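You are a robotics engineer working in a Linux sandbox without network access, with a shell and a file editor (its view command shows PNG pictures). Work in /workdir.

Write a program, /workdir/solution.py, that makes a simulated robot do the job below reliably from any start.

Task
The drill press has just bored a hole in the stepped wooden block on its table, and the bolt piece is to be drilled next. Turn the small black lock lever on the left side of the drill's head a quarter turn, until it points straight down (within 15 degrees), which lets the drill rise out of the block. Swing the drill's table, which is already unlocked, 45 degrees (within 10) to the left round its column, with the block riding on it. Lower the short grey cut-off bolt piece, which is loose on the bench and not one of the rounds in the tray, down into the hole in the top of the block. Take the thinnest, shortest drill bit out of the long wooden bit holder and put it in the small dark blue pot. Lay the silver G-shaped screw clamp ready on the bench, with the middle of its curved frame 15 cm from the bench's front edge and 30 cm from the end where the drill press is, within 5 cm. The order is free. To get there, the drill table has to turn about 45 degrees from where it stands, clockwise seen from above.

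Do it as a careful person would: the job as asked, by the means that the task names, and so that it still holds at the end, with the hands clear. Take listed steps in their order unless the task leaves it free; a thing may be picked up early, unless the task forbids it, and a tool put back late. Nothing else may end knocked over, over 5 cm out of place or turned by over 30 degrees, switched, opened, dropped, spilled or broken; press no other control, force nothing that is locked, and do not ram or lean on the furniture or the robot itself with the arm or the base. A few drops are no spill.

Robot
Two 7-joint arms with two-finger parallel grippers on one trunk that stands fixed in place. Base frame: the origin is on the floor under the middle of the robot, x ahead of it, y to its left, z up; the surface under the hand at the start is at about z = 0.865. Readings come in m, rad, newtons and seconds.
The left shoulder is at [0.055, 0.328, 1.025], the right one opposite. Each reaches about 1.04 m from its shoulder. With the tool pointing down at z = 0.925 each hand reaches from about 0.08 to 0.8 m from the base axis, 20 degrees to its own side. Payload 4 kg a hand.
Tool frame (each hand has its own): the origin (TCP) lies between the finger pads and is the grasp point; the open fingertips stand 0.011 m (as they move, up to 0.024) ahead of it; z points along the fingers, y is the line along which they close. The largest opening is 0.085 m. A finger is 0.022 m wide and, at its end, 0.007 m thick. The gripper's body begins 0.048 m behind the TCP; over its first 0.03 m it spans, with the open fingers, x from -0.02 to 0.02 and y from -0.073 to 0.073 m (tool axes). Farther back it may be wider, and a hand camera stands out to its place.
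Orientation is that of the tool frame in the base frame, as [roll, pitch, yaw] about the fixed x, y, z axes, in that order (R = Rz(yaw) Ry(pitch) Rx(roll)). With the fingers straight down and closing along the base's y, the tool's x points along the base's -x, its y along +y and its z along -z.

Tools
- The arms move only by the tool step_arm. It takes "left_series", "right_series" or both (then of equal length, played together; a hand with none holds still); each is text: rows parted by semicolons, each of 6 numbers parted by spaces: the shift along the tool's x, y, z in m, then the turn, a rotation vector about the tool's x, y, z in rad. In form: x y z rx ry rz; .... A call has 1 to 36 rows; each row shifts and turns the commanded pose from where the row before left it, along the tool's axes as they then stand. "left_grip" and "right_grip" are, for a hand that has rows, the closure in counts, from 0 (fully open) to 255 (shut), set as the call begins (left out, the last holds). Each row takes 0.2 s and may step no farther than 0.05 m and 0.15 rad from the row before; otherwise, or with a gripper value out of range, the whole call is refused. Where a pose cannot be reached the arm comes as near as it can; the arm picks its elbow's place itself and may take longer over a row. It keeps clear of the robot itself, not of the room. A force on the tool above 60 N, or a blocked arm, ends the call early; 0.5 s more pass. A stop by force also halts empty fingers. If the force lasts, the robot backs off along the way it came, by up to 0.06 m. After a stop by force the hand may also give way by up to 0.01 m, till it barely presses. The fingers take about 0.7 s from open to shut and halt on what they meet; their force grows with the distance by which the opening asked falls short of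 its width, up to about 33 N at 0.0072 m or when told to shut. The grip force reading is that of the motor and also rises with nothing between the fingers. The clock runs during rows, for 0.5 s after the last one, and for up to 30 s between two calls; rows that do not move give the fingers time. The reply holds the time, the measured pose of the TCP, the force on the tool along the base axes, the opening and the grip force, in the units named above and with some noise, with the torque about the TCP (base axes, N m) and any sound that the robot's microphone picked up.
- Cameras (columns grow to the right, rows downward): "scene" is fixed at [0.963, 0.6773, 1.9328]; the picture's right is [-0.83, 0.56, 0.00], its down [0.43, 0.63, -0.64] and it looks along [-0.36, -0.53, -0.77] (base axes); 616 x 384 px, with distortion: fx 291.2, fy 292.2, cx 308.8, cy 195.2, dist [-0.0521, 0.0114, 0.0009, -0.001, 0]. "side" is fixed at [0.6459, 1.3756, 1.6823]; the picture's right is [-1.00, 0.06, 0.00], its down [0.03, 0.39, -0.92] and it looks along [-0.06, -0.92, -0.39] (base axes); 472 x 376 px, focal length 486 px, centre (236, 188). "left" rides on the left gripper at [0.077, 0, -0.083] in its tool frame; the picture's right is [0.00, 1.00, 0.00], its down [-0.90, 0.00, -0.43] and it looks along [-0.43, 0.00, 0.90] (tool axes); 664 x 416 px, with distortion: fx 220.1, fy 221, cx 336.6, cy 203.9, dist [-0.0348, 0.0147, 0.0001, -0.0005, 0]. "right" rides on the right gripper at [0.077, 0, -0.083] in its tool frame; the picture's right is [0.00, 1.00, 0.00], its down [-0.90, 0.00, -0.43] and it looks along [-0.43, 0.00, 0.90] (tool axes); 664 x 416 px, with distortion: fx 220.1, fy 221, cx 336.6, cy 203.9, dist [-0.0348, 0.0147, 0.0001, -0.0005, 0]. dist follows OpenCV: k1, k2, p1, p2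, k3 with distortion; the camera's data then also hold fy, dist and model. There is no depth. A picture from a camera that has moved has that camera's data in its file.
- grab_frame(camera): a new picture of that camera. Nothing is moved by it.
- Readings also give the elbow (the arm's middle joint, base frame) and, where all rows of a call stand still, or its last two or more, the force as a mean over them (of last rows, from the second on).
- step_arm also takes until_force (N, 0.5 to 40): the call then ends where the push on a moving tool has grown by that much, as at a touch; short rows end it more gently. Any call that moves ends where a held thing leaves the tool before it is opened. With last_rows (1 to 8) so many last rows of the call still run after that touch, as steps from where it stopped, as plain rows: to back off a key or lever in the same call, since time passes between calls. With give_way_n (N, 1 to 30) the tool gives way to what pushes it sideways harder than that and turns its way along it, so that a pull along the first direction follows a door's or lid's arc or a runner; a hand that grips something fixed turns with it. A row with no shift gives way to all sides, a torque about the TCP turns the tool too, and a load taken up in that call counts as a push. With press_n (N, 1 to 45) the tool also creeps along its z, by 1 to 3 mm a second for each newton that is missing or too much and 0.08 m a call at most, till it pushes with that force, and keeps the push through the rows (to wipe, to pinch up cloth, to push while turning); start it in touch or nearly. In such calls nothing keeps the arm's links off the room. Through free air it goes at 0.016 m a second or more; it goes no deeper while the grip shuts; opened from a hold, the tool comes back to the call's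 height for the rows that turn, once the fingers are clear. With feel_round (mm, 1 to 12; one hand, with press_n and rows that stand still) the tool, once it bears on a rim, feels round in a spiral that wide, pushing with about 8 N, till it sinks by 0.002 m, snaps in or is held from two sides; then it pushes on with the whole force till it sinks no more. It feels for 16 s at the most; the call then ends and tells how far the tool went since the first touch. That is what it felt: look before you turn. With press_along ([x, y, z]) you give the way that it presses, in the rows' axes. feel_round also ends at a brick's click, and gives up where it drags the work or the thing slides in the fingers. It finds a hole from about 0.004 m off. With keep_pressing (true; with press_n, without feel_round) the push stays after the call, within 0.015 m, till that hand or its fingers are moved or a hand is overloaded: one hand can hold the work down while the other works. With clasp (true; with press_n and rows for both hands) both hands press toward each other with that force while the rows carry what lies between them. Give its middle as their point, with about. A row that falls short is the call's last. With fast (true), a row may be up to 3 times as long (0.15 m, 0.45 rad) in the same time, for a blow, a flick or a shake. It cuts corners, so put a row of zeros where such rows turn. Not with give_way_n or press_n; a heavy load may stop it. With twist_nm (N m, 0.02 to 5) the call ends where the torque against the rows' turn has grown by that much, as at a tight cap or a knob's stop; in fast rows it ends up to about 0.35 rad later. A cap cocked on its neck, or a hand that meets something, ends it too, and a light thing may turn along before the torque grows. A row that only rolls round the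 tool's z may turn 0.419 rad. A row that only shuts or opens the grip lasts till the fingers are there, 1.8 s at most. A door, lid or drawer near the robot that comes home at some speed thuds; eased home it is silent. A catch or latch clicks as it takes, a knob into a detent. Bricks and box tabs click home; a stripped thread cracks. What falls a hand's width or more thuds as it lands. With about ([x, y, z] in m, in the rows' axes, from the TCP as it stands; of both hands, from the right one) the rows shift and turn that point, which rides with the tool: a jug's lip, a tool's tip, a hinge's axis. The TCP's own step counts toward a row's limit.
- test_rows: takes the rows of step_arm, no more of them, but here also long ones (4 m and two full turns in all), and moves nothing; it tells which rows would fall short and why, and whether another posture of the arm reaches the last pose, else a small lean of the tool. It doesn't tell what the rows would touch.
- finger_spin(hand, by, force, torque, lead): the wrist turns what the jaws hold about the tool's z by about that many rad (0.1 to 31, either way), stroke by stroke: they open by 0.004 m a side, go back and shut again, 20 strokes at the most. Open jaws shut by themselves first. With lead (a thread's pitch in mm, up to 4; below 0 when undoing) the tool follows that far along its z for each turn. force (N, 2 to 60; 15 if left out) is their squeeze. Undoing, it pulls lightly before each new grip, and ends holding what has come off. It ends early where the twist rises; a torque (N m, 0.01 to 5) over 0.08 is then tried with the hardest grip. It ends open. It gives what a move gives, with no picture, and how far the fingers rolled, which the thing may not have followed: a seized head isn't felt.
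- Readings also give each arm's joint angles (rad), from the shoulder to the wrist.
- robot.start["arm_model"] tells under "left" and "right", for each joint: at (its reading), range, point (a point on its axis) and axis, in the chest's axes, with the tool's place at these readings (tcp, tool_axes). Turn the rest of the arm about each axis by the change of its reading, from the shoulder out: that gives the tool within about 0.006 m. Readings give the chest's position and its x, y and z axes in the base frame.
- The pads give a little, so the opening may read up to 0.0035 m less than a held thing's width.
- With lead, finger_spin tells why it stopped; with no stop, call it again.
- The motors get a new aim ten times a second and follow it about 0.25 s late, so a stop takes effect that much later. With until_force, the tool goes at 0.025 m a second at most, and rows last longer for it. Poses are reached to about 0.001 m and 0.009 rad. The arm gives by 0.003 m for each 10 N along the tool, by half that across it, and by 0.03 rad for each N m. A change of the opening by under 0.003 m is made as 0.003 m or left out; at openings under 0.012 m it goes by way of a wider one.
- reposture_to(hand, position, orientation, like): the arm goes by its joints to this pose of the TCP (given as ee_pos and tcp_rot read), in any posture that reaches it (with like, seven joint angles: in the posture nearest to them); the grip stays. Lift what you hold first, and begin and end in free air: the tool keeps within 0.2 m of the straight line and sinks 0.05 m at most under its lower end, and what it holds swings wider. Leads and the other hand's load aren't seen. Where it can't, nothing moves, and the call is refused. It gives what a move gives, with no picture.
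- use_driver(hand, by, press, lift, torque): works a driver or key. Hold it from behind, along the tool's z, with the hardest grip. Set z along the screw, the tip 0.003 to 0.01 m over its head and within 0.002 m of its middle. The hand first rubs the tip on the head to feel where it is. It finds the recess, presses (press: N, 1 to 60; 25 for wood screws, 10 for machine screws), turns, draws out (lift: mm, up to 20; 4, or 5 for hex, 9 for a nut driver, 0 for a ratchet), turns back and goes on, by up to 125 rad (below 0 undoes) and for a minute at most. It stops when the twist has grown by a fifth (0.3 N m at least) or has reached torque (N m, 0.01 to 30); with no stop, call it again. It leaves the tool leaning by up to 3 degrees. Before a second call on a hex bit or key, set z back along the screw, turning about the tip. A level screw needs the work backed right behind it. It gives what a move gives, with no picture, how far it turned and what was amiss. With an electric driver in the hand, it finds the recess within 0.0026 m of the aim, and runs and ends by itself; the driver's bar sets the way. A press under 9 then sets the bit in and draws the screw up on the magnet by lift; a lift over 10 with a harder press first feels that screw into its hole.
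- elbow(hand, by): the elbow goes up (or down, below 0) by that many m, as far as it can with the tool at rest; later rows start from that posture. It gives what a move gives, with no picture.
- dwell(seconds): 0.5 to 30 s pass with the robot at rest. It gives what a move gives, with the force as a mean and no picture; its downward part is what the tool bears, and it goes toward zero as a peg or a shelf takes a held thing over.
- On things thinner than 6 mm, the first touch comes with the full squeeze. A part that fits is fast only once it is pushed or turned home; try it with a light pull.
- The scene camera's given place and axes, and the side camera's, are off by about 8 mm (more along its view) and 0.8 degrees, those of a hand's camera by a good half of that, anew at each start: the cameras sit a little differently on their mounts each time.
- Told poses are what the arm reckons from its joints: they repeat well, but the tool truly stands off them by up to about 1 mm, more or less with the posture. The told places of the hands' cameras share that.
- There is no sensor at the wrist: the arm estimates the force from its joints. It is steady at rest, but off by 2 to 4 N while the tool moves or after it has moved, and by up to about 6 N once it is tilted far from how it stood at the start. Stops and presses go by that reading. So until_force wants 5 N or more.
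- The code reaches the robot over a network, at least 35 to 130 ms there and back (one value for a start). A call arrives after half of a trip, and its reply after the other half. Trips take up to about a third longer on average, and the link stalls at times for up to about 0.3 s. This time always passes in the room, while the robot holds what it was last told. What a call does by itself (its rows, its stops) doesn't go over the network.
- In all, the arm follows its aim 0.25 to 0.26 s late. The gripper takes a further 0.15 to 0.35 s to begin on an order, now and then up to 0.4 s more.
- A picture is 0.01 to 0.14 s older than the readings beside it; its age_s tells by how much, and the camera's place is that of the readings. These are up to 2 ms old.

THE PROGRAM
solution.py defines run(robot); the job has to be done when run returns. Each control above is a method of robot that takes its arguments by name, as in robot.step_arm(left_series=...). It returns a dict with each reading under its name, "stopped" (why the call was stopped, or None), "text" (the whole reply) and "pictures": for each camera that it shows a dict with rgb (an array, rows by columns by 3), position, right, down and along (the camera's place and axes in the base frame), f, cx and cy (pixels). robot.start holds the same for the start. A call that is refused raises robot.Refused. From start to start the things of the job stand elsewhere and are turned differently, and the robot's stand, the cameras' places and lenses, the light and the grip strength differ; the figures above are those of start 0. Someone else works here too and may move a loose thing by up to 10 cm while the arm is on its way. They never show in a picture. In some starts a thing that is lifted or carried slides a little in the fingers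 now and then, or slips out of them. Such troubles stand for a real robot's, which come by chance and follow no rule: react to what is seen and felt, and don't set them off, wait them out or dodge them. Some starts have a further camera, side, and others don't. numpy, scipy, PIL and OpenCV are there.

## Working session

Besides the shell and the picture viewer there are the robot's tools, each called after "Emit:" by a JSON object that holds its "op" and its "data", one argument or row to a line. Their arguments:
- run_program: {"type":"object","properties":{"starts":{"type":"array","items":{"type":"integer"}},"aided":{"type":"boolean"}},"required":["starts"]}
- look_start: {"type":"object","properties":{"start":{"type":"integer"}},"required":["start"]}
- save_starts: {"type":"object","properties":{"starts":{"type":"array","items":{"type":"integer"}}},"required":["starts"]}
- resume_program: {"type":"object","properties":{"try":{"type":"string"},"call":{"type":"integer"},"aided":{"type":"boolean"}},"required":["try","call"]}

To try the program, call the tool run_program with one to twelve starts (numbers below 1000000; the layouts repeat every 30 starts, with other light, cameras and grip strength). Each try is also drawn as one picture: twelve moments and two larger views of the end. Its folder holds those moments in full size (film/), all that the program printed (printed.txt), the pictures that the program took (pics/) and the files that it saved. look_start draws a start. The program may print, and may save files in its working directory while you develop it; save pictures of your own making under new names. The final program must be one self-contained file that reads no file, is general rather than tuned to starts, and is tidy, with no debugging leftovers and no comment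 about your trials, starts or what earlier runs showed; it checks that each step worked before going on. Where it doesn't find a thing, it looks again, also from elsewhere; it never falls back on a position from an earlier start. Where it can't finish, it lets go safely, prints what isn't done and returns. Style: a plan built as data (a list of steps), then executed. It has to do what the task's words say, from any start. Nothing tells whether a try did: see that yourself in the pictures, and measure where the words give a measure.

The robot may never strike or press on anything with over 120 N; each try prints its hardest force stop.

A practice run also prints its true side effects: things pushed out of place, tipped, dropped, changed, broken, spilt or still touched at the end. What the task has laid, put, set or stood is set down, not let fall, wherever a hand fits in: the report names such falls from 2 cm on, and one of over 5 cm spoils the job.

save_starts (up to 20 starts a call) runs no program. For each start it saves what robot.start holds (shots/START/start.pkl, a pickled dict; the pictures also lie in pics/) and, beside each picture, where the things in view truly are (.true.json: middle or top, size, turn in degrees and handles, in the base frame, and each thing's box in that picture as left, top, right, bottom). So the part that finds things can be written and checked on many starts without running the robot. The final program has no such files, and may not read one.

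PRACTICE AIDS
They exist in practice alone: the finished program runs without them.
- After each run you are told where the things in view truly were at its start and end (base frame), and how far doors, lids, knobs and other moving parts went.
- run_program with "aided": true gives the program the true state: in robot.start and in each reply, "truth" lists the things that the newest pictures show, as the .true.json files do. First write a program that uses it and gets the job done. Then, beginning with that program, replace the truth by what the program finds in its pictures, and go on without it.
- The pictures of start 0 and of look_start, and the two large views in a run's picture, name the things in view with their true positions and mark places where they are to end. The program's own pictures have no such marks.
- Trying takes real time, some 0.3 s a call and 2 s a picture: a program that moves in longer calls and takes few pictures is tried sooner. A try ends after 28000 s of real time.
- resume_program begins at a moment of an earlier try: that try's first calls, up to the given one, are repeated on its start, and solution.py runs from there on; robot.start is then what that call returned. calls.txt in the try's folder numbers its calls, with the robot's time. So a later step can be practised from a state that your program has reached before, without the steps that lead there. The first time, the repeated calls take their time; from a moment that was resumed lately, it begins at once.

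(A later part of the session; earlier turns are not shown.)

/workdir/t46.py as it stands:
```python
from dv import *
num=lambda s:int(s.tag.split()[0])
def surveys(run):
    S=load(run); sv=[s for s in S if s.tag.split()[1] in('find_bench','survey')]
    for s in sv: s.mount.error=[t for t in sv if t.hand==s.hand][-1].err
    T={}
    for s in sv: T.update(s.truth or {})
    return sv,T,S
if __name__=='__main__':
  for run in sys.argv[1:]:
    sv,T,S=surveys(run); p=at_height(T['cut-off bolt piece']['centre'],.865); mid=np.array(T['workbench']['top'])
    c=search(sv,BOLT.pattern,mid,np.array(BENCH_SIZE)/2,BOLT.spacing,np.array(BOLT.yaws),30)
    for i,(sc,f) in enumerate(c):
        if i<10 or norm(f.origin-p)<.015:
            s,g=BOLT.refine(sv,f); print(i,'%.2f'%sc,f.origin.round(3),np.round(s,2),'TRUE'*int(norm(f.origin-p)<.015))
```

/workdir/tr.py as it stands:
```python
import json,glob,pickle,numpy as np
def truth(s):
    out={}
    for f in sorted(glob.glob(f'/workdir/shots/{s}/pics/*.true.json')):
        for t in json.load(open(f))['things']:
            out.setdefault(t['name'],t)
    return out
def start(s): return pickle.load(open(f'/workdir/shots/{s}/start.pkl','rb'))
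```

Emit:
{"op": "run_program", "data": {
  "starts": [0,1,3,7],
  "aided": true
}}

```text
start 0: the program ran to its end; ended at 334 s after 162 calls; force stops 0; side effects: none; picture: runs/047_start0/film.png
truly, at the start (base frame, m): quill lock lever middle [0.61, -0.253, 1.272], turned to 90.0 degrees (shut 0.0, open 90.0); drill table middle [0.676, -0.297, 0.978], turned to 0.0 degrees (shut 0.0, open 60.0); cut-off bolt piece middle [0.656, -0.183, 0.878], turned -9.0 degrees; holding block bore top [0.652, -0.311, 1.009], turned -90.0 degrees; 3 mm drill bit middle [0.91, 0.436, 0.903], turned 30.0 degrees; dip pot middle [0.851, 0.048, 0.89], turned 48.0 degrees; rusty screw clamp middle [0.547, 0.077, 0.877], turned -91.0 degrees; workbench top [0.65, 0.54, 0.865], turned -90.0 degrees; chuck sleeve middle [0.652, -0.311, 1.155], turned to 0.0 degrees (shut -290.0, open 700.0); 9.5 mm drill bit middle [0.652, -0.311, 1.089], turned -90.0 degrees; chuck collar middle [0.652, -0.311, 1.179], turned to -0.0 degrees (shut 0.0, open 360.0); vice screw middle [0.57, 0.369, 0.908], turned to -0.0 degrees (shut -4200.0, open 3540.0); quill middle [0.652, -0.311, 1.256], slid to -0.0 (shut -0.036, open 0.014); split holding block middle [0.652, -0.305, 1.01], turned -90.0 degrees; vice jaw middle [0.57, 0.46, 0.897], slid to -0.0 (shut -0.035, open 0.03); drill vice middle [0.57, 0.447, 0.893], turned -90.0 degrees
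truly, at the end (base frame, m): quill lock lever middle [0.635, -0.251, 1.247], turned to -0.0 degrees (shut 0.0, open 90.0); drill table middle [0.708, -0.224, 0.978], turned to 44.8 degrees (shut 0.0, open 60.0); cut-off bolt piece middle [0.689, -0.212, 1.023], turned -37.0 degrees; holding block bore top [0.689, -0.213, 1.009], turned -137.0 degrees; dip pot middle [0.851, 0.048, 0.89], turned 48.0 degrees; rusty screw clamp middle [0.547, 0.077, 0.877], turned -91.0 degrees; workbench top [0.65, 0.54, 0.865], turned -90.0 degrees; split holding block middle [0.693, -0.209, 1.01], turned -137.0 degrees; 9.5 mm drill bit middle [0.652, -0.311, 1.125], turned -90.0 degrees; chuck sleeve middle [0.652, -0.311, 1.191], turned to 0.0 degrees (shut -290.0, open 700.0); chuck collar middle [0.652, -0.311, 1.215], turned to -0.0 degrees (shut 0.0, open 360.0); aluminium round middle [0.683, -0.077, 0.874], turned 12.0 degrees; table collar middle [0.781, -0.3, 0.96], slid to -0.013 (shut 0.0, open 0.13); aluminium round middle [0.729, -0.084, 0.874], turned 100.0 degrees; brass round middle [0.736, -0.051, 0.874], turned -8.0 degrees; stock tray middle [0.71, -0.03, 0.873], turned -90.0 degrees
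truly, parts that move: quill lock lever turns from 0 (shut) to 90 (open) degrees: 90 at the start, -0 to 90 on the way, -0 at the end; drill table turns from 0 (shut) to 60 (open) degrees: 0 at the start, 0 to 44.8 on the way, 44.8 at the end; chuck sleeve turns from -290 (shut) to 700 (open) degrees: 0 at the start, 0 to 0 on the way, 0 at the end; chuck collar turns from 0 (shut) to 360 (open) degrees: -0 at the start, -0 to -0 on the way, -0 at the end; vice screw turns from -4200 (shut) to 3540 (open) degrees: -0 at the start, -0 to -0 on the way, -0 at the end; quill slides from -36 (shut) to 14 (open) mm: -0 at the start, -36 to -0 on the way, -36 at the end; vice jaw slides from -35 (shut) to 30 (open) mm: -0 at the start, -0 to -0 on the way, -0 at the end; clamp pad slides from -34 (shut) to 58 (open) mm: 0 at the start, 0 to 0 on the way, 0 at the end
have the bolt within reach: the right arm finds no clear way
undone []

start 1: the program ran to its end; ended at 424 s after 207 calls; force stops 0; side effects: none; picture: runs/047_start1/film.png
truly, at the start (base frame, m): quill lock lever middle [0.66, -0.353, 1.272], turned to 90.0 degrees (shut 0.0, open 90.0); drill table middle [0.726, -0.397, 0.978], turned to 0.0 degrees (shut 0.0, open 60.0); cut-off bolt piece middle [0.391, -0.286, 0.878], turned 153.0 degrees; holding block bore top [0.702, -0.411, 1.009], turned -90.0 degrees; dip pot middle [0.867, -0.11, 0.89], turned -57.0 degrees; rusty screw clamp middle [0.602, 0.045, 0.877], turned -90.0 degrees; workbench top [0.7, 0.44, 0.865], turned -90.0 degrees; chuck sleeve middle [0.702, -0.411, 1.155], turned to 0.0 degrees (shut -290.0, open 700.0); vice screw middle [0.62, 0.269, 0.908], turned to -0.0 degrees (shut -4200.0, open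 3540.0); 9.5 mm drill bit middle [0.702, -0.411, 1.089], turned -90.0 degrees; vice jaw middle [0.62, 0.36, 0.897], slid to -0.0 (shut -0.035, open 0.03); chuck collar middle [0.702, -0.411, 1.179], turned to -0.0 degrees (shut 0.0, open 360.0); drill vice middle [0.62, 0.347, 0.893], turned -90.0 degrees; split holding block middle [0.702, -0.405, 1.01], turned -90.0 degrees; quill middle [0.702, -0.411, 1.256], slid to -0.0 (shut -0.036, open 0.014); middle bench drawer middle [0.451, 0.37, 0.743], slid to 0.0 (shut 0.0, open 0.34)
truly, at the end (base frame, m): quill lock lever middle [0.685, -0.351, 1.247], turned to -0.0 degrees (shut 0.0, open 90.0); drill table middle [0.758, -0.324, 0.978], turned to 45.0 degrees (shut 0.0, open 60.0); cut-off bolt piece middle [0.732, -0.316, 1.023], turned 102.0 degrees; holding block bore top [0.732, -0.315, 1.009], turned -135.0 degrees; dip pot middle [0.867, -0.11, 0.89], turned -57.0 degrees; rusty screw clamp middle [0.602, 0.045, 0.877], turned -90.0 degrees; workbench top [0.7, 0.44, 0.865], turned -90.0 degrees; split holding block middle [0.736, -0.312, 1.01], turned -135.0 degrees; 9.5 mm drill bit middle [0.702, -0.411, 1.125], turned -90.0 degrees; chuck sleeve middle [0.702, -0.411, 1.191], turned to 0.0 degrees (shut -290.0, open 700.0); chuck collar middle [0.702, -0.411, 1.215], turned to -0.0 degrees (shut 0.0, open 360.0); table collar middle [0.831, -0.4, 0.96], slid to -0.013 (shut 0.0, open 0.13); start button middle [0.639, -0.397, 1.289], slid to -0.0 (shut 0.0, open 0.004); stock tray middle [0.76, -0.13, 0.873], turned -90.0 degrees; brass round middle [0.763, -0.122, 0.874], turned 70.0 degrees; quill middle [0.702, -0.411, 1.292], slid to -0.036 (shut -0.036, open 0.014)
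truly, parts that move: quill lock lever turns from 0 (shut) to 90 (open) degrees: 90 at the start, -0 to 90 on the way, -0 at the end; drill table turns from 0 (shut) to 60 (open) degrees: 0 at the start, 0 to 45 on the way, 45 at the end; chuck sleeve turns from -290 (shut) to 700 (open) degrees: 0 at the start, 0 to 0 on the way, 0 at the end; vice screw turns from -4200 (shut) to 3540 (open) degrees: -0 at the start, -0 to -0 on the way, -0 at the end; vice jaw slides from -35 (shut) to 30 (open) mm: -0 at the start, -0 to -0 on the way, -0 at the end; chuck collar turns from 0 (shut) to 360 (open) degrees: -0 at the start, -0 to -0 on the way, -0 at the end; quill slides from -36 (shut) to 14 (open) mm: -0 at the start, -36 to -0 on the way, -36 at the end; middle bench drawer slides from 0 (shut) to 340 (open) mm: 0 at the start, 0 to 0 on the way, 0 at the end
lower the bolt into the hole: the bolt does not meet the block where it should
lower the bolt into the hole: the bolt slipped out of the fingers
undone []

start 3: the program ran to its end; ended at 367 s after 171 calls; force stops 0; side effects: none; picture: runs/047_start3/film.png
truly, at the start (base frame, m): quill lock lever middle [0.61, -0.303, 1.272], turned to 90.0 degrees (shut 0.0, open 90.0); drill table middle [0.676, -0.347, 0.978], turned to 0.0 degrees (shut 0.0, open 60.0); cut-off bolt piece middle [0.431, -0.237, 0.878], turned -132.0 degrees; holding block bore top [0.652, -0.361, 1.009], turned -90.0 degrees; 3 mm drill bit middle [0.91, 0.386, 0.903], turned 30.0 degrees; dip pot middle [1.015, 0.078, 0.89], turned 41.0 degrees; rusty screw clamp middle [0.552, 0.095, 0.877], turned -90.0 degrees; workbench top [0.65, 0.49, 0.865], turned -90.0 degrees; start button middle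 [0.589, -0.347, 1.289], slid to -0.0 (shut 0.0, open 0.004); chuck sleeve middle [0.652, -0.361, 1.155], turned to 0.0 degrees (shut -290.0, open 700.0); 9.5 mm drill bit middle [0.652, -0.361, 1.089], turned -90.0 degrees; chuck collar middle [0.652, -0.361, 1.179], turned to -0.0 degrees (shut 0.0, open 360.0); speed dial middle [0.582, -0.367, 1.319], turned to -0.0 degrees (shut 0.0, open 220.0); vice screw middle [0.57, 0.319, 0.908], turned to -0.0 degrees (shut -4200.0, open 3540.0); split holding block middle [0.652, -0.355, 1.01], turned -90.0 degrees; quill middle [0.652, -0.361, 1.256], slid to -0.0 (shut -0.036, open 0.014)
truly, at the end (base frame, m): quill lock lever middle [0.635, -0.301, 1.247], turned to -0.0 degrees (shut 0.0, open 90.0); drill table middle [0.71, -0.272, 0.978], turned to 46.0 degrees (shut 0.0, open 60.0); cut-off bolt piece middle [0.686, -0.269, 1.023], turned 92.0 degrees; holding block bore top [0.686, -0.268, 1.009], turned -133.0 degrees; dip pot middle [1.015, 0.078, 0.89], turned 41.0 degrees; rusty screw clamp middle [0.552, 0.095, 0.877], turned -90.0 degrees; split holding block middle [0.69, -0.265, 1.01], turned -133.0 degrees; 9.5 mm drill bit middle [0.652, -0.361, 1.125], turned -90.0 degrees; chuck sleeve middle [0.652, -0.361, 1.191], turned to 0.0 degrees (shut -290.0, open 700.0); chuck collar middle [0.652, -0.361, 1.215], turned to -0.0 degrees (shut 0.0, open 360.0); table collar middle [0.781, -0.35, 0.96], slid to -0.013 (shut 0.0, open 0.13); aluminium round middle [0.683, -0.127, 0.874], turned 12.0 degrees; aluminium round middle [0.729, -0.134, 0.874], turned 100.0 degrees; brass round middle [0.736, -0.101, 0.874], turned -8.0 degrees; start button middle [0.589, -0.347, 1.289], slid to -0.0 (shut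 0.0, open 0.004); quill middle [0.652, -0.361, 1.292], slid to -0.036 (shut -0.036, open 0.014)
truly, parts that move: quill lock lever turns from 0 (shut) to 90 (open) degrees: 90 at the start, -0 to 90 on the way, -0 at the end; drill table turns from 0 (shut) to 60 (open) degrees: 0 at the start, 0 to 46 on the way, 46 at the end; start button slides from 0 (shut) to 4 (open) mm: -0 at the start, -0 to -0 on the way, -0 at the end; chuck sleeve turns from -290 (shut) to 700 (open) degrees: 0 at the start, 0 to 0 on the way, 0 at the end; chuck collar turns from 0 (shut) to 360 (open) degrees: -0 at the start, -0 to -0 on the way, -0 at the end; speed dial turns from 0 (shut) to 220 (open) degrees: -0 at the start, -0 to -0 on the way, -0 at the end; vice screw turns from -4200 (shut) to 3540 (open) degrees: -0 at the start, -0 to -0 on the way, -0 at the end; quill slides from -36 (shut) to 14 (open) mm: -0 at the start, -36 to -0 on the way, -36 at the end
lower the bolt into the hole: the bolt slipped out of the fingers
undone []

start 7: the program ran to its end; ended at 9055 s after 4302 calls; force stops 0; side effects: none; picture: runs/047_start7/film.png
truly, at the start (base frame, m): quill lock lever middle [0.61, -0.303, 1.272], turned to 90.0 degrees (shut 0.0, open 90.0); drill table middle [0.676, -0.347, 0.978], turned to 0.0 degrees (shut 0.0, open 60.0); cut-off bolt piece middle [0.455, 0.069, 0.878], turned 97.0 degrees; holding block bore top [0.652, -0.361, 1.009], turned -90.0 degrees; 3 mm drill bit middle [0.91, 0.386, 0.903], turned 30.0 degrees; dip pot middle [0.998, 0.081, 0.89], turned -57.0 degrees; rusty screw clamp middle [0.552, 0.095, 0.877], turned -90.0 degrees; workbench top [0.65, 0.49, 0.865], turned -90.0 degrees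; start button middle [0.589, -0.347, 1.289], slid to -0.0 (shut 0.0, open 0.004); stop button middle [0.592, -0.385, 1.289], slid to -0.0 (shut 0.0, open 0.004); chuck sleeve middle [0.652, -0.361, 1.155], turned to 0.0 degrees (shut -290.0, open 700.0); 9.5 mm drill bit middle [0.652, -0.361, 1.089], turned -90.0 degrees; chuck collar middle [0.652, -0.361, 1.179], turned to -0.0 degrees (shut 0.0, open 360.0); speed dial middle [0.582, -0.367, 1.319], turned to -0.0 degrees (shut 0.0, open 220.0); vice screw middle [0.57, 0.319, 0.908], turned to -0.0 degrees (shut -4200.0, open 3540.0); split holding block middle [0.652, -0.355, 1.01], turned -90.0 degrees
truly, at the end (base frame, m): quill lock lever middle [0.635, -0.301, 1.247], turned to -0.0 degrees (shut 0.0, open 90.0); drill table middle [0.709, -0.273, 0.978], turned to 45.8 degrees (shut 0.0, open 60.0); cut-off bolt piece middle [0.689, -0.178, 0.992], turned -39.0 degrees; holding block bore top [0.682, -0.264, 1.009], turned -136.0 degrees; 3 mm drill bit middle [0.91, 0.386, 0.903], turned 30.0 degrees; dip pot middle [0.998, 0.081, 0.89], turned -57.0 degrees; rusty screw clamp middle [0.552, 0.095, 0.877], turned -90.0 degrees; workbench top [0.65, 0.49, 0.865], turned -90.0 degrees; 5 mm drill bit middle [0.91, 0.318, 0.916], turned 110.0 degrees; 6 mm drill bit middle [0.91, 0.284, 0.919], turned 150.0 degrees; 7 mm drill bit middle [0.91, 0.25, 0.927], turned -170.0 degrees; 4 mm drill bit middle [0.91, 0.352, 0.91], turned 70.0 degrees; 8 mm drill bit middle [0.91, 0.216, 0.931], turned -130.0 degrees; drill bit stand middle [0.91, 0.25, 0.882], turned -90.0 degrees; 10 mm drill bit middle [0.91, 0.148, 0.939], turned -50.0 degrees; hex bolt middle [1.025, 0.374, 0.872], turned 25.0 degrees
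truly, parts that move: quill lock lever turns from 0 (shut) to 90 (open) degrees: 90 at the start, -0 to 90 on the way, -0 at the end; drill table turns from 0 (shut) to 60 (open) degrees: 0 at the start, -0.4 to 45.8 on the way, 45.8 at the end; start button slides from 0 (shut) to 4 (open) mm: -0 at the start, -0 to -0 on the way, -0 at the end; stop button slides from 0 (shut) to 4 (open) mm: -0 at the start, -0 to -0 on the way, -0 at the end; chuck sleeve turns from -290 (shut) to 700 (open) degrees: 0 at the start, 0 to 0 on the way, 0 at the end; chuck collar turns from 0 (shut) to 360 (open) degrees: -0 at the start, -0 to -0 on the way, -0 at the end; speed dial turns from 0 (shut) to 220 (open) degrees: -0 at the start, -0 to -0 on the way, -0 at the end; vice screw turns from -4200 (shut) to 3540 (open) degrees: -0 at the start, -0 to -0 on the way, -0 at the end
lower the bolt into the hole: the bolt slipped out of the fingers
have the bolt within reach: the bolt did not come between the fingers
have the bolt within reach: the bolt is not to be seen
have the bolt within reach: the bolt is not to be seen
have the bolt within reach: the bolt is not to be seen
have the bolt within reach: the bolt is not to be seen
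have the bolt within reach: the bolt is not to be seen
have the bolt within reach: the bolt is not to be seen
have the bolt within reach: the bolt is not to be seen
have the bolt within reach: the bolt is not to be seen
have the bolt within reach: the bolt is not to be seen
have the bolt within reach: the bolt is not to be seen
have the bolt within reach: the bolt is not to be seen
have the bolt within reach: the bolt is not to be seen
have the bolt within reach: the bolt is not to be seen
have the bolt within reach: the bolt is not to be seen
have the bolt within reach: the bolt is not to be seen
have the bolt within reach: the bolt is not to be seen
have the bolt within reach: the bolt is not to be seen
have the bolt within reach: the bolt is not to be seen
have the bolt within reach: the bolt is not to be seen
have the bolt within reach: the bolt is not to be seen
have the bolt within reach: the bolt is not to be seen
have the bolt within reach: the bolt is not to be seen
lower the bolt into the hole: the bolt is not to be seen
lower the bolt into the hole: the bolt is not to be seen
lower the bolt into the hole: the bolt is not to be seen
lower the bolt into the hole: the bolt is not to be seen
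lower the bolt into the hole: the bolt is not to be seen
lower the bolt into the hole: the bolt is not to be seen
lower the bolt into the hole: the bolt is not to be seen
lower the bolt into the hole: the bolt is not to be seen
lower the bolt into the hole: the bolt is not to be seen
lower the bolt into the hole: the bolt is not to be seen
lower the bolt into the hole: the bolt is not to be seen
lower the bolt into the hole: the bolt is not to be seen
lower the bolt into the hole: the bolt is not to be seen
lower the bolt into the hole: the bolt is not to be seen
lower the bolt into the hole: the bolt is not to be seen
lower the bolt into the hole: the bolt is not to be seen
lower the bolt into the hole: the bolt is not to be seen
lower the bolt into the hole: the bolt is not to be seen
undone ['have the bolt within reach', 'lower the bolt into the hole']
```

```bash
cd /workdir; for s in 0 1 3 7; do echo "== $s"; grep -nE "DROP|TROUBLE|=====|sightings bolt|note bolt|MOVED bolt|shows_bolt" runs/047_start$s/log.txt | cut -c1-210 | head -42; done
```

```text
== 0
1:[0 0s] DROPS {'bolt': [['table', -0.18, -0.05, 0.15]], 'only': ['find', 'turn', 'have', 'swing', 'lower']}
2:[0 0s] ===== find the bench
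5:[4 2s] ===== find the things
58:[41 62s]   sightings bolt n=9 0.02@[ 0.653 -0.18   0.865] -0.14@[1.043 0.244 0.865] -0.25@[0.867 0.49  0.865] cpu8.7
59:[41 62s]   note bolt [ 0.6534 -0.1804  0.865 ] 0.0  err [-2.6  2.6] true [ 0.656 -0.183  0.878] yaw -9.0 tilt 0 cpu0.0
61:[41 62s] ===== turn the lock lever down
105:[71 152s] ===== have the bolt within reach
117:[81 171s]   sightings bolt n=2 0.12@[ 0.654 -0.182  0.865] cpu0.2
118:[81 171s]   note bolt [ 0.6544 -0.1823  0.865 ] 0.0  err [-1.6  0.7] true [ 0.656 -0.183  0.878] yaw -9.0 tilt 0 cpu0.0
135:[86 183s]   note bolt [ 0.6566 -0.1812  0.865 ] 0.0  err [0.6 1.8] true [ 0.656 -0.183  0.878] yaw -9.0 tilt 0 cpu0.0
142:[89 189s]   note bolt [ 0.6576 -0.1815  0.865 ] 0.0  err [1.6 1.5] true [ 0.656 -0.183  0.878] yaw -9.0 tilt 0 cpu0.0
146:[91 193s] DROPPING bolt table [ 0.6005 -0.3495  1.015 ]
147:[91 193s] TROUBLE the right arm finds no clear way
159:[96 202s]   note bolt [ 0.4957 -0.164   0.865 ] 0.0  err [-0.3  0. ] true [ 0.496 -0.164  0.879] yaw -10.0 tilt 0 cpu0.0
162:[98 205s] ===== have the bolt within reach
175:[109 222s]   sightings bolt n=2 0.15@[ 0.495 -0.163  0.865] -0.22@[ 0.496 -0.165  0.865]F cpu0.4
176:[109 222s]   note bolt [ 0.4953 -0.163   0.865 ] 0.0  err [-0.7  1. ] true [ 0.496 -0.164  0.878] yaw -10.0 tilt 0 cpu0.0
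182:[109 222s] ===== swing the table
215:[130 267s] ===== lower the bolt into the hole
226:[135 276s]   note bolt [ 0.4964 -0.1638  0.865 ] 0.0  err [0.4 0.2] true [ 0.496 -0.164  0.878] yaw -10.0 tilt 0 cpu0.0
233:[138 282s]   note bolt [ 0.4972 -0.1629  0.865 ] 0.0  err [1.2 1.1] true [ 0.496 -0.164  0.878] yaw -10.0 tilt 0 cpu0.0
264:[151 323s]   note bolt [ 0.6811 -0.2147  1.009 ] -44.9  err [0.1 0.3] true [ 0.681 -0.215  1.039] yaw -33.0 tilt 1 cpu0.0
265:[152 324s]   MOVED bolt [ 0.681 -0.215  1.039] -> [ 0.689 -0.212  1.023] tilt 0 yaw -37.0
283:[162 334s]   shows_bolt True cpu0.1
== 1
1:[0 0s] DROPS {'bolt': [['table', -0.13, 0.06, 0.15]], 'only': ['find', 'turn', 'have', 'swing', 'lower']}
2:[0 0s] ===== find the bench
5:[4 2s] ===== find the things
58:[41 65s]   sightings bolt n=9 0.16@[ 0.39  -0.283  0.865] -0.17@[0.25  0.399 0.865] -0.24@[1.054 0.215 0.865] cpu8.8
59:[41 65s]   note bolt [ 0.3902 -0.283   0.865 ] 0.0   cpu0.0
61:[41 65s] ===== turn the lock lever down
102:[69 145s] ===== have the bolt within reach
114:[79 163s]   sightings bolt n=2 0.20@[ 0.39  -0.284  0.865] -0.75@[ 0.368 -0.268  0.865] cpu0.2
115:[79 163s]   note bolt [ 0.3903 -0.2838  0.865 ] 0.0  err [-0.7  2.2] true [ 0.391 -0.286  0.878] yaw 153.0 tilt 0 cpu0.0
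121:[79 163s] ===== swing the table
154:[100 220s] ===== lower the bolt into the hole
165:[105 229s]   note bolt [ 0.3901 -0.2839  0.865 ] 0.0  err [-0.9  2.1] true [ 0.391 -0.286  0.878] yaw 153.0 tilt 0 cpu0.0
172:[108 235s]   note bolt [ 0.3897 -0.2842  0.865 ] 0.0  err [-1.3  1.8] true [ 0.391 -0.286  0.878] yaw 153.0 tilt 0 cpu0.0
176:[110 240s] DROPPING bolt table [ 0.7814 -0.2643  1.015 ]
202:[121 262s] TROUBLE the bolt does not meet the block where it should
214:[126 272s]   note bolt [ 0.5452 -0.2328  0.865 ] 0.0  err [-0.8  2.2] true [ 0.546 -0.235  0.879] yaw -173.0 tilt 0 cpu0.0
217:[128 274s] ===== have the bolt within reach
227:[137 284s]   sightings bolt n=2 -0.53@[ 0.735 -0.331  0.896] -0.62@[ 0.62  -0.322  0.896] -0.62@[ 0.79  -0.363  0.896] cpu5.4
236:[145 304s]   sightings bolt n=2 0.24@[ 0.544 -0.233  0.865] -0.09@[ 0.547 -0.233  0.865]F -0.76@[ 0.564 -0.247  0.865] cpu0.3
237:[145 304s]   note bolt [ 0.5444 -0.233   0.865 ] 0.0  err [-1.6  2. ] true [ 0.546 -0.235  0.878] yaw -173.0 tilt 0 cpu0.0
243:[145 304s] ===== lower the bolt into the hole
254:[150 315s]   note bolt [ 0.5453 -0.2324  0.865 ] 0.0  err [-0.7  2.6] true [ 0.546 -0.235  0.878] yaw -173.0 tilt 0 cpu0.0
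261:[153 320s]   note bolt [ 0.5452 -0.2331  0.865 ] 0.0  err [-0.8  1.9] true [ 0.546 -0.235  0.878] yaw -173.0 tilt 0 cpu0.0
265:[155 324s] TROUBLE the bolt slipped out of the fingers
266:[155 324s]   note bolt [ 0.5461 -0.2334  0.865 ] 0.0 FALLEN err [-1.9  1.6] true [ 0.548 -0.235  0.878] yaw -175.0 tilt 0 cpu0.0
269:[157 327s] ===== have the bolt within reach
280:[167 340s]   sightings bolt n=2 -0.58@[ 0.738 -0.367  0.896] -0.60@[ 0.788 -0.362  0.896] -0.62@[ 0.87  -0.485  0.896] cpu5.3
289:[175 357s]   sightings bolt n=2 0.24@[ 0.546 -0.234  0.865] -0.14@[ 0.548 -0.234  0.865]F -0.75@[ 0.518 -0.221  0.865] cpu0.3
290:[175 357s]   note bolt [ 0.546  -0.2337  0.865 ] 0.0  err [-2.   1.3] true [ 0.548 -0.235  0.878] yaw -175.0 tilt 0 cpu0.0
296:[175 357s] ===== lower the bolt into the hole
307:[180 366s]   note bolt [ 0.5484 -0.2325  0.865 ] 0.0  err [0.4 2.5] true [ 0.548 -0.235  0.878] yaw -175.0 tilt 0 cpu0.0
314:[183 372s]   note bolt [ 0.5474 -0.2335  0.865 ] 0.0  err [-0.6  1.5] true [ 0.548 -0.235  0.878] yaw -175.0 tilt 0 cpu0.0
345:[196 412s]   note bolt [ 0.7308 -0.3135  1.009 ] -44.5  err [-0.2  1.5] true [ 0.731 -0.315  1.04 ] yaw 79.0 tilt 1 cpu0.0
346:[197 413s]   MOVED bolt [ 0.731 -0.315  1.04 ] -> [ 0.732 -0.315  1.023] tilt 1 yaw 102.0
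363:[207 424s]   shows_bolt True cpu0.1
== 3
1:[0 0s] DROPS {'bolt': [['table', -0.19, 0.0, 0.14]], 'only': ['find', 'turn', 'have', 'swing', 'lower']}
2:[0 0s] ===== find the bench
5:[4 2s] ===== find the things
58:[41 63s]   sightings bolt n=9 0.15@[ 0.431 -0.234  0.865] -0.20@[1.044 0.197 0.865] -0.24@[0.823 0.743 0.865] cpu9.1
59:[41 63s]   note bolt [ 0.4311 -0.2345  0.865 ] 0.0  err [0.1 2.5] true [ 0.431 -0.237  0.878] yaw -132.0 tilt 0 cpu0.0
61:[41 63s] ===== turn the lock lever down
105:[71 151s] ===== have the bolt within reach
121:[84 172s]   sightings bolt n=2 0.10@[ 0.431 -0.236  0.865] -0.44@[ 0.445 -0.216  0.865] cpu0.2
122:[84 172s]   note bolt [ 0.4314 -0.2364  0.865 ] 0.0  err [0.4 0.6] true [ 0.431 -0.237  0.878] yaw -132.0 tilt 0 cpu0.0
128:[84 172s] ===== swing the table
158:[102 218s] ===== lower the bolt into the hole
169:[107 226s]   note bolt [ 0.4312 -0.2369  0.865 ] 0.0  err [0.2 0.1] true [ 0.431 -0.237  0.878] yaw -132.0 tilt 0 cpu0.0
176:[110 232s]   note bolt [ 0.4303 -0.2362  0.865 ] 0.0  err [-0.7  0.8] true [ 0.431 -0.237  0.878] yaw -132.0 tilt 0 cpu0.0
180:[112 236s] DROPPING bolt table [ 0.6494 -0.2121  1.005 ]
183:[113 239s] TROUBLE the bolt slipped out of the fingers
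184:[113 239s]   note bolt [ 0.5604 -0.1312  0.865 ] 0.0 FALLEN err [  6.4 -15.2] true [ 0.554 -0.116  0.879] yaw 127.0 tilt 159 cpu0.0
185:[114 240s]   MOVED bolt [ 0.554 -0.116  0.879] -> [ 0.552 -0.13   0.87 ] tilt 90 yaw 172.0
188:[115 242s] ===== have the bolt within reach
198:[124 251s]   sightings bolt n=2 -0.46@[ 0.567 -0.271  0.896] -0.55@[ 0.693 -0.271  0.896] -0.58@[ 0.723 -0.267  0.896] cpu5.2
211:[135 280s]   sightings bolt n=2 0.23@[ 0.551 -0.131  0.865]F -0.22@[ 0.544 -0.139  0.865] -0.75@[ 0.569 -0.156  0.865] cpu0.4
212:[135 280s]   note bolt [ 0.5515 -0.1306  0.865 ] 81.8 FALLEN err [-0.5 -0.6] true [ 0.552 -0.13   0.87 ] yaw 172.0 tilt 90 cpu0.0
218:[135 280s] ===== lower the bolt into the hole
233:[143 303s]   note bolt [ 0.5523 -0.1283  0.865 ] 82.0 FALLEN err [0.3 1.7] true [ 0.552 -0.13   0.87 ] yaw 172.0 tilt 90 cpu0.0
240:[146 310s]   note bolt [ 0.5525 -0.1283  0.865 ] 80.7 FALLEN err [0.5 1.7] true [ 0.552 -0.13   0.87 ] yaw 172.0 tilt 90 cpu0.0
274:[160 354s]   note bolt [ 0.6841 -0.2659  1.009 ] -44.9  err [-1.9  3.1] true [ 0.686 -0.269  1.04 ] yaw 90.0 tilt 1 cpu0.0
275:[161 356s]   MOVED bolt [ 0.686 -0.269  1.04 ] -> [ 0.686 -0.269  1.023] tilt 0 yaw 90.0
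292:[171 367s]   shows_bolt True cpu0.1
== 7
1:[0 0s] DROPS {'bolt': [['table', -0.18, 0.04, 0.16]], 'only': ['find', 'turn', 'have', 'swing', 'lower']}
2:[0 0s] ===== find the bench
5:[4 2s] ===== find the things
58:[41 59s]   sightings bolt n=9 0.13@[0.456 0.068 0.865] -0.20@[ 0.202 -0.42   0.865] -0.22@[1.043 0.191 0.865] cpu9.0
59:[41 59s]   note bolt [0.4556 0.0679 0.865 ] 0.0  err [ 0.6 -1.1] true [0.455 0.069 0.878] yaw 97.0 tilt 0 cpu0.0
61:[41 59s] ===== turn the lock lever down
102:[69 139s] ===== have the bolt within reach
112:[78 157s]   sightings bolt n=2 0.29@[0.455 0.069 0.865] -0.75@[0.442 0.044 0.865] cpu0.2
113:[78 157s]   note bolt [0.4552 0.0692 0.865 ] 0.0  err [0.2 0.2] true [0.455 0.069 0.878] yaw 97.0 tilt 0 cpu0.0
119:[78 157s] ===== swing the table
150:[97 197s] ===== lower the bolt into the hole
165:[105 215s]   note bolt [0.4562 0.0685 0.865 ] 0.0  err [ 1.2 -0.5] true [0.455 0.069 0.878] yaw 97.0 tilt 0 cpu0.0
172:[108 221s]   note bolt [0.4562 0.0693 0.865 ] 0.0  err [1.2 0.3] true [0.455 0.069 0.878] yaw 97.0 tilt 0 cpu0.0
176:[110 226s] DROPPING bolt table [ 0.6842 -0.195   1.025 ]
186:[114 233s] TROUBLE the bolt slipped out of the fingers
187:[114 233s]   note bolt [ 0.6838 -0.1942  0.987 ] 0.0 FALLEN err [-10.2 -11.2] true [ 0.694 -0.183  0.992] yaw -39.0 tilt 90 cpu0.0
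190:[116 235s] ===== have the bolt within reach
200:[125 244s]   sightings bolt n=2 -0.12@[ 0.693 -0.184  0.987]F -0.63@[ 0.727 -0.283  0.896] -0.65@[ 0.68  -0.277  0.896] cpu5.2
201:[125 244s]   note bolt [ 0.6926 -0.1837  0.987 ] 51.1 FALLEN err [-1.4 -0.7] true [ 0.694 -0.183  0.992] yaw -39.0 tilt 90 cpu0.0
213:[130 271s]   MOVED bolt [ 0.694 -0.183  0.992] -> [ 0.608 -0.274  0.992] tilt 90 yaw 0.0
216:[131 272s]   MOVED bolt [ 0.608 -0.274  0.992] -> [ 0.599 -0.297  0.992] tilt 90 yaw 7.0
250:[152 312s] TROUBLE the bolt did not come between the fingers
251:[152 312s] ===== have the bolt within reach
265:[165 329s]   sightings bolt n=2 -0.71@[ 0.701 -0.163  0.865] -0.90@[ 0.677 -0.156  0.865]F -0.99@[ 0.67  -0.16   0.865]F cpu0.4
266:[165 329s]   sightings bolt n=2 -0.23@[ 0.714 -0.073  0.865]F -0.33@[ 0.661 -0.067  0.865] -0.33@[ 0.617 -0.403  0.896] cpu5.1
276:[174 350s]   sightings bolt n=2 -0.80@[ 0.673 -0.201  0.865] -0.99@[ 0.671 -0.163  0.865]F -1.08@[ 0.715 -0.167  0.865] cpu0.5
277:[174 350s]   sightings bolt n=2 -0.22@[ 0.538 -0.05   0.865]F -0.30@[ 0.571 -0.409  0.987]F -0.33@[ 0.715 -0.073  0.865]F cpu5.5
318:[213 422s]   sightings bolt n=9 0.01@[ 1.058 -0.397  0.865] -0.15@[ 1.095 -0.428  0.865]F -0.28@[ 0.701 -0.29   0.987]F cpu31.7
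327:[221 463s]   sightings bolt n=2 -0.31@[ 0.6   -0.296  0.987]F -0.36@[ 0.808 -0.391  0.896]F -0.41@[ 0.709 -0.297  0.987]F cpu2.7
328:[221 463s]   sightings bolt n=2 -0.31@[ 0.6   -0.296  0.987]F -0.36@[ 0.663 -0.394  1.009] -0.36@[ 0.808 -0.391  0.896]F cpu5.8
338:[229 504s]   MOVED bolt [ 0.599 -0.297  0.992] -> [ 0.671 -0.196  0.992] tilt 90 yaw -30.0
341:[230 505s]   MOVED bolt [ 0.671 -0.196  0.992] -> [ 0.691 -0.184  0.992] tilt 90 yaw -38.0
364:[242 526s] TROUBLE the bolt is not to be seen
365:[242 526s] ===== have the bolt within reach
374:[250 534s]   sightings bolt n=2 -0.58@[ 0.724 -0.385  0.896] -0.61@[ 0.737 -0.425  0.896] -0.62@[ 0.569 -0.272  0.896] cpu5.5
383:[258 547s]   sightings bolt n=2 -0.10@[ 0.692 -0.184  0.987]F -0.28@[ 0.746 -0.271  0.987]F -0.28@[ 0.676 -0.325  0.987]F cpu1.6
384:[258 547s]   sightings bolt n=2 -0.10@[ 0.692 -0.184  0.987]F -0.25@[ 0.714 -0.073  0.865]F -0.26@[ 0.661 -0.067  0.865] cpu5.9
398:[270 574s]   sightings bolt n=2 -0.34@[ 0.693 -0.185  0.987]F -0.57@[ 0.622 -0.265  0.987]F -0.57@[ 0.69  -0.192  0.865] cpu1.6
399:[270 574s]   sightings bolt n=2 -0.18@[ 0.716 -0.074  0.865]F -0.23@[ 0.565 -0.379  0.896] -0.26@[ 0.682 -0.3    1.033] cpu6.1
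436:[306 628s]   sightings bolt n=9 -0.14@[ 1.07  -0.398  0.865] -0.23@[0.968 0.315 0.865] -0.33@[ 0.597 -0.383  0.896]F cpu36.8
445:[314 666s]   sightings bolt n=2 -0.75@[0.942 0.324 0.865]F -0.81@[0.952 0.334 0.865] -0.85@[0.953 0.326 0.865] cpu0.5
446:[314 666s]   sightings bolt n=2 -0.41@[1.044 0.296 0.865]F -0.42@[0.821 0.436 0.865] -0.43@[1.038 0.418 0.865]F cpu1.4
```

```bash
cd /workdir && sed -n 186,250p runs/047_start7/log.txt | cut -c1-200; cat t48.py; cat p2_cell.py
```

```text
[114 233s] TROUBLE the bolt slipped out of the fingers
[114 233s]   note bolt [ 0.6838 -0.1942  0.987 ] 0.0 FALLEN err [-10.2 -11.2] true [ 0.694 -0.183  0.992] yaw -39.0 tilt 90 cpu0.0
[115 234s] step r [ 0.6758 -0.1895  1.0606] F [ 2.1 -1.1 -3.1] w 0.0229 f0 {'right_grip': 185}  
[116 235s] step r [ 0.6761 -0.191   1.1055] F [ 0.1 -0.1 -2.7] w 0.0229 f0   
[116 235s] ===== have the bolt within reach
[117 237s] step r [ 0.6049 -0.172   1.1078] F [ 2.3 -1.5 -3.1] w 0.0229 f0   
[118 238s] step r [ 0.6063 -0.1738  1.1075] F [ 3.  -1.1 -4.2] w 0.0229 f0   
[118 238s]   reach r 1 ways az -51 p 30 cost 0.0 q [ 1.4  1.   1.6  1.4 -0.1  1.1 -1.1] cpu0.0
[119 239s] step r [ 0.6064 -0.1738  1.1076] F [ 3.7 -0.8 -4. ] w 0.0851 f0 {'right_grip': 0}  
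[121 240s] look free_bolt/see_bolt/finds_on_table
[122 243s] step r [ 0.6517 -0.213   1.082 ] F [ 0.6 -0.4 -2.1] w 0.0851 f0   
[123 244s] step r [ 0.652  -0.2132  1.0818] F [ 1.3 -0.7 -2.2] w 0.0851 f0   
[123 244s]   reach r 1 ways az -62 p 53 cost 0.0 q [ 1.   0.9  1.3  1.  -0.3  1.4 -1.1] cpu0.0
[125 244s] look free_bolt/see_bolt/finds_on_table
[125 244s]   sightings bolt n=2 -0.12@[ 0.693 -0.184  0.987]F -0.63@[ 0.727 -0.283  0.896] -0.65@[ 0.68  -0.277  0.896] cpu5.2
[125 244s]   note bolt [ 0.6926 -0.1837  0.987 ] 51.1 FALLEN err [-1.4 -0.7] true [ 0.694 -0.183  0.992] yaw -39.0 tilt 90 cpu0.0
[125 244s]   note block [ 0.6849 -0.2656  1.033 ] -45.6  err [ 1.9 -0.6] true [ 0.683 -0.265  1.009] yaw -136.0 tilt None cpu0.0
[125 244s]   note table [ 0.7826 -0.3509  0.865 ] -45.2  err [ 1.6 -0.9] now 45.8 cpu0.0
[125 244s]   best_hold bolt None cpu0.4
[125 244s]   note block [ 0.6849 -0.2656  1.033 ] -45.6  err [ 1.9 -0.6] true [ 0.683 -0.265  1.009] yaw -136.0 tilt None cpu0.0
[125 244s]   note table [ 0.7826 -0.3509  0.865 ] -45.2  err [ 1.6 -0.9] now 45.8 cpu0.0
[125 244s]   best_hold bolt None cpu0.4
[126 256s] step r [ 0.652  -0.2131  1.0819] F [ 1.1 -0.7 -2.1] w 0.0000 f30 {'right_grip': 255}  
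[127 258s] step r [ 0.6921 -0.0973  1.0462] F [ 1.  -1.6 -2.9] w 0.0000 f29   
[128 259s] step r [ 0.6917 -0.0971  1.0478] F [ 0.3 -0.7 -1.7] w 0.0000 f30   
[128 259s]   reach r 16 ways az -9 p 50 cost 0.5 q [ 1.   1.   1.3  0.8 -0.4  1.4 -1.1] cpu0.6
[129 263s] step r [ 0.7212 -0.1301  0.993 ] F [ 1.3  0.4 -2.5] w 0.0000 f30 {'until_force': 12}  
[130 271s]   MOVED bolt [ 0.694 -0.183  0.992] -> [ 0.608 -0.274  0.992] tilt 90 yaw 0.0
[130 271s]   MOVED block [ 0.683 -0.265  1.009] -> [ 0.651 -0.345  1.009] tilt None yaw -97.0
[130 271s] step r [ 0.5882 -0.2298  0.9935] F [ 1.4 -1.1 -1.2] w 0.0000 f30 {'until_force': 40}  
[131 272s]   MOVED bolt [ 0.608 -0.274  0.992] -> [ 0.599 -0.297  0.992] tilt 90 yaw 7.0
[131 272s]   MOVED block [ 0.651 -0.345  1.009] -> [ 0.652 -0.361  1.009] tilt None yaw -90.0
[131 272s] step r [ 0.5749 -0.2552  0.9936] F [ 2.3 -0.3 -2. ] w 0.0000 f30 {'until_force': 40}  
[131 272s]   note block [ 0.6532 -0.3596  1.033 ] -0.6  err [1.2 1.4] true [ 0.652 -0.361  1.009] yaw -90.0 tilt None cpu0.0
[131 272s]   note table [ 0.7826 -0.3509  0.865 ] -0.2  err [ 1.6 -0.9] now -0.3 cpu0.0
[132 273s] step r [ 0.5749 -0.2435  0.9934] F [ 1.7 -2.7 -3.6] w 0.0000 f30   
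[133 274s] step r [ 0.5304 -0.2351  1.0466] F [ 1.7 -2.1 -1.5] w 0.0000 f30   
[134 276s] step r [ 0.5384 -0.3188  1.1091] F [ 2.5 -1.4 -2.1] w 0.0000 f30   
[135 277s] step r [ 0.5391 -0.3173  1.1089] F [ 0.8 -2.6 -0.3] w 0.0000 f30   
[135 277s]   reach r 112 ways az -20 p 30 cost 0.0 q [ 1.9  0.4  1.9  2.2  0.3  0.1 -0.7] cpu0.1
[136 278s] step r [ 0.5392 -0.3171  1.1089] F [ 2.  -3.6 -0.9] w 0.0851 f0 {'right_grip': 0}  
[138 279s] look free_bolt/push_table/see_table
[139 282s] step r [ 0.5942 -0.3242  1.0735] F [-0.3 -1.3 -1.6] w 0.0851 f0   
[140 282s] step r [ 0.5948 -0.3247  1.074 ] F [ 0.2 -0.9 -2.6] w 0.0851 f0   
[140 282s]   reach r 112 ways az -31 p 45 cost 1.4 q [ 1.3  0.4  1.3  1.9  0.1  0.5 -0.7] cpu0.1
[142 283s] look free_bolt/push_table/see_table
[142 283s]   note block [ 0.6532 -0.3596  1.033 ] -0.6  err [1.2 1.4] true [ 0.652 -0.361  1.009] yaw -90.0 tilt None cpu0.0
[142 283s]   note table [ 0.7826 -0.3509  0.865 ] -0.2  err [ 1.6 -0.9] now -0.3 cpu0.0
[142 283s]   fit 0.50 d=[ 0.8 -2.   0. ] 1.5 cpu0.1
[142 283s]   fit 0.50 d=[ 0.  -0.1  0. ] 0.0 cpu0.1
[142 283s]   note block [ 0.654  -0.3617  1.033 ] 0.9  err [ 2.  -0.7] true [ 0.652 -0.361  1.009] yaw -90.0 tilt None cpu0.0
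[142 283s]   best_hold bolt ('right', 150, 0.5) cpu0.8
[143 288s] step r [ 0.5947 -0.3244  1.0739] F [ 0.1 -1.1 -2.8] w 0.0319 f0 {'right_grip': 160}  
[144 290s] step r [ 0.3545 -0.3265  1.1526] F [ 4.3 -2.2 -3.1] w 0.0319 f0   
[145 294s] repo r [0.3885 0.0316 1.0813] F [-0.9 -5.8 -0.5] w 0.0319 f0   
[146 300s] repo r [ 0.421  -0.2463  1.1537] F [-0.5 -0.6 -0.1] w 0.0319 f0   
[146 300s]   reposture REPOSTURE right cpu0.7
[147 303s] step r [ 0.6562 -0.1919  1.0735] F [-1.3 -2.5 -0.9] w 0.0319 f0   
[148 304s] step r [ 0.6543 -0.1917  1.0736] F [ 0.1 -2.5 -0.8] w 0.0319 f0   
[148 304s]   reach r 10 ways az 11 p 60 cost 3.2 q [ 0.3  0.4  0.1  1.5 -0.   0.8 -0. ] cpu1.3
[149 308s] step r [ 0.689  -0.1859  1.0125] F [-0.5 -4.3  1.4] w 0.0319 f0 {'until_force': 9}  
[150 309s] step r [ 0.689  -0.1859  1.0125] F [-0.5 -4.2  1.4] w 0.0000 f29 {'right_grip': 255}  
[151 310s] step r [ 0.689  -0.1859  1.0126] F [-0.6 -4.2  1.3] w 0.0319 f0 {'right_grip': 160}  
[152 312s] step r [ 0.654  -0.1916  1.0744] F [-0.5 -3.1 -1. ] w 0.0319 f0   
[152 312s] TROUBLE the bolt did not come between the fingers
from t46 import *
import tr
class R: pass
def scene(run):
    sv,T,S=surveys(run); n=int(run.split('start')[1]); r=R(); r.start=tr.start(n%30); j=Job(r); j.surveys=sv
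    B=j.at['bench']=Frame(np.array(T['workbench']['top'])-[.45,.92,0]); j.cell.room.update(bench_room(B)); d=B.moved((0.581,0.08,0))
    j.note('drill',d); j.note('table',d); j.note_head(d); j.note_block_under_drill(); return j,sv,T,S
if __name__=='__main__':
  for run in sys.argv[1:]:
    j,sv,T,S=scene(run); out=run
    for name,nm in (('holder',0),('clamp',0),('pot','dip pot'),('bolt','cut-off bolt piece')):
        t=time.process_time(); c=j.sightings(name,sv,*j.whole_bench()); j.note(name,c[0][1])
        if nm:
            ok=[norm((f.origin-T[nm]['centre'])[:2])<.02 for _,f in c]
            out+='  %s true %s false %.2f (%.0fs)'%(name,'%.2f'%c[ok.index(True)][0] if True in ok else None,c[ok.index(False)][0],time.process_time()-t)
    print(out,flush=True)


class Cell:
    """The robot, its newest readings, and the solids that its arms keep clear of."""

    def __init__(self, robot):
        self.robot = robot
        self.reading = robot.start
        self.arms = {hand: Arm(self, hand) for hand in HANDS}
        self.parked = set()
        self.room = {hand: [rod(Frame(at_height(arm.chain.points[0], 0)), 0.06, 0, arm.shoulder[2] + 0.06)]
                     for hand, arm in self.arms.items()}
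        trunk = Frame(np.zeros(3))
        self.room["mast"] = [rod(trunk.moved((-0.02, 0, 0)), 0.045, 0, 1.8),
                             Solid(trunk, (-0.13, -0.13, 1.56), (0.16, 0.13, 1.85))]

    def call(self, control, **arguments):
        reply = getattr(self.robot, control)(**arguments)
        if "t" in reply:
            self.reading = reply
        for arm in self.arms.values():
            if arm.has_slipped:
                raise Trouble(f"the {arm.hold.name} slipped out of the fingers")
        return reply

    def park(self, arm):
        """Get an arm out to its own side, clear of the bench and of the other arm's work."""
        if arm not in self.parked:
            arm.reach([Way([(arm.shoulder + out * heading(arm.side * swing) + 0.15 * UP, aim(arm.side * azimuth, pitch))])
                       for out, swing, azimuth, pitch in product((0.45, 0.55), (45, 55), (-10, 20, 50), (45, 70))],
                      Limits(margin=0.03))
            self.parked.add(arm)

    def use(self, arm):
        """Make room for an arm to work."""
        self.park(arm.other)
        self.parked.discard(arm)
        return arm

    def cheapest(self, plans):
        """The arm and the key of the plan that suit each other best, or None.

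        A plan lists pairs of ways and limits. While an arm holds something, the other one is not asked.
        """
        best, least = None, np.inf
        arms = [arm for arm in self.arms.values() if arm.hold] or sorted(self.arms.values(), key=lambda arm: arm in self.parked)
        for (key, plan), arm in product(plans.items(), arms):
            cost = 0.6 * (arm in self.parked)
            for ways, limits in plan:
                ranked = arm.rank(ways, replace(limits, alone=True)) if cost + min((way.cost for way in ways), default=np.inf) < least else []
                cost += ranked[0][0] if ranked else np.inf
            if cost < least:
                best, least = (arm, key), cost
        return best

    def choose(self, *plan):
        """Make room for the arm that suits a plan best, and give it."""
        best = self.cheapest({None: plan})
        if not best:
            raise NoWay("neither arm finds a clear way")
        return self.use(best[0])

    def observe(self, *views):
        """A picture from each view that can be got to, by one hand if it can do them all."""
        best = self.cheapest({None: [(ways, VIEWING) for ways in views]})
        shots = []
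        for ways in views:
            with suppress(NoWay):
                shots.append((self.use(best[0]) if best else self.choose((ways, VIEWING))).observe(ways))
        if not shots:
            raise NoWay("neither hand gets to a place to look from")
        return shots
```

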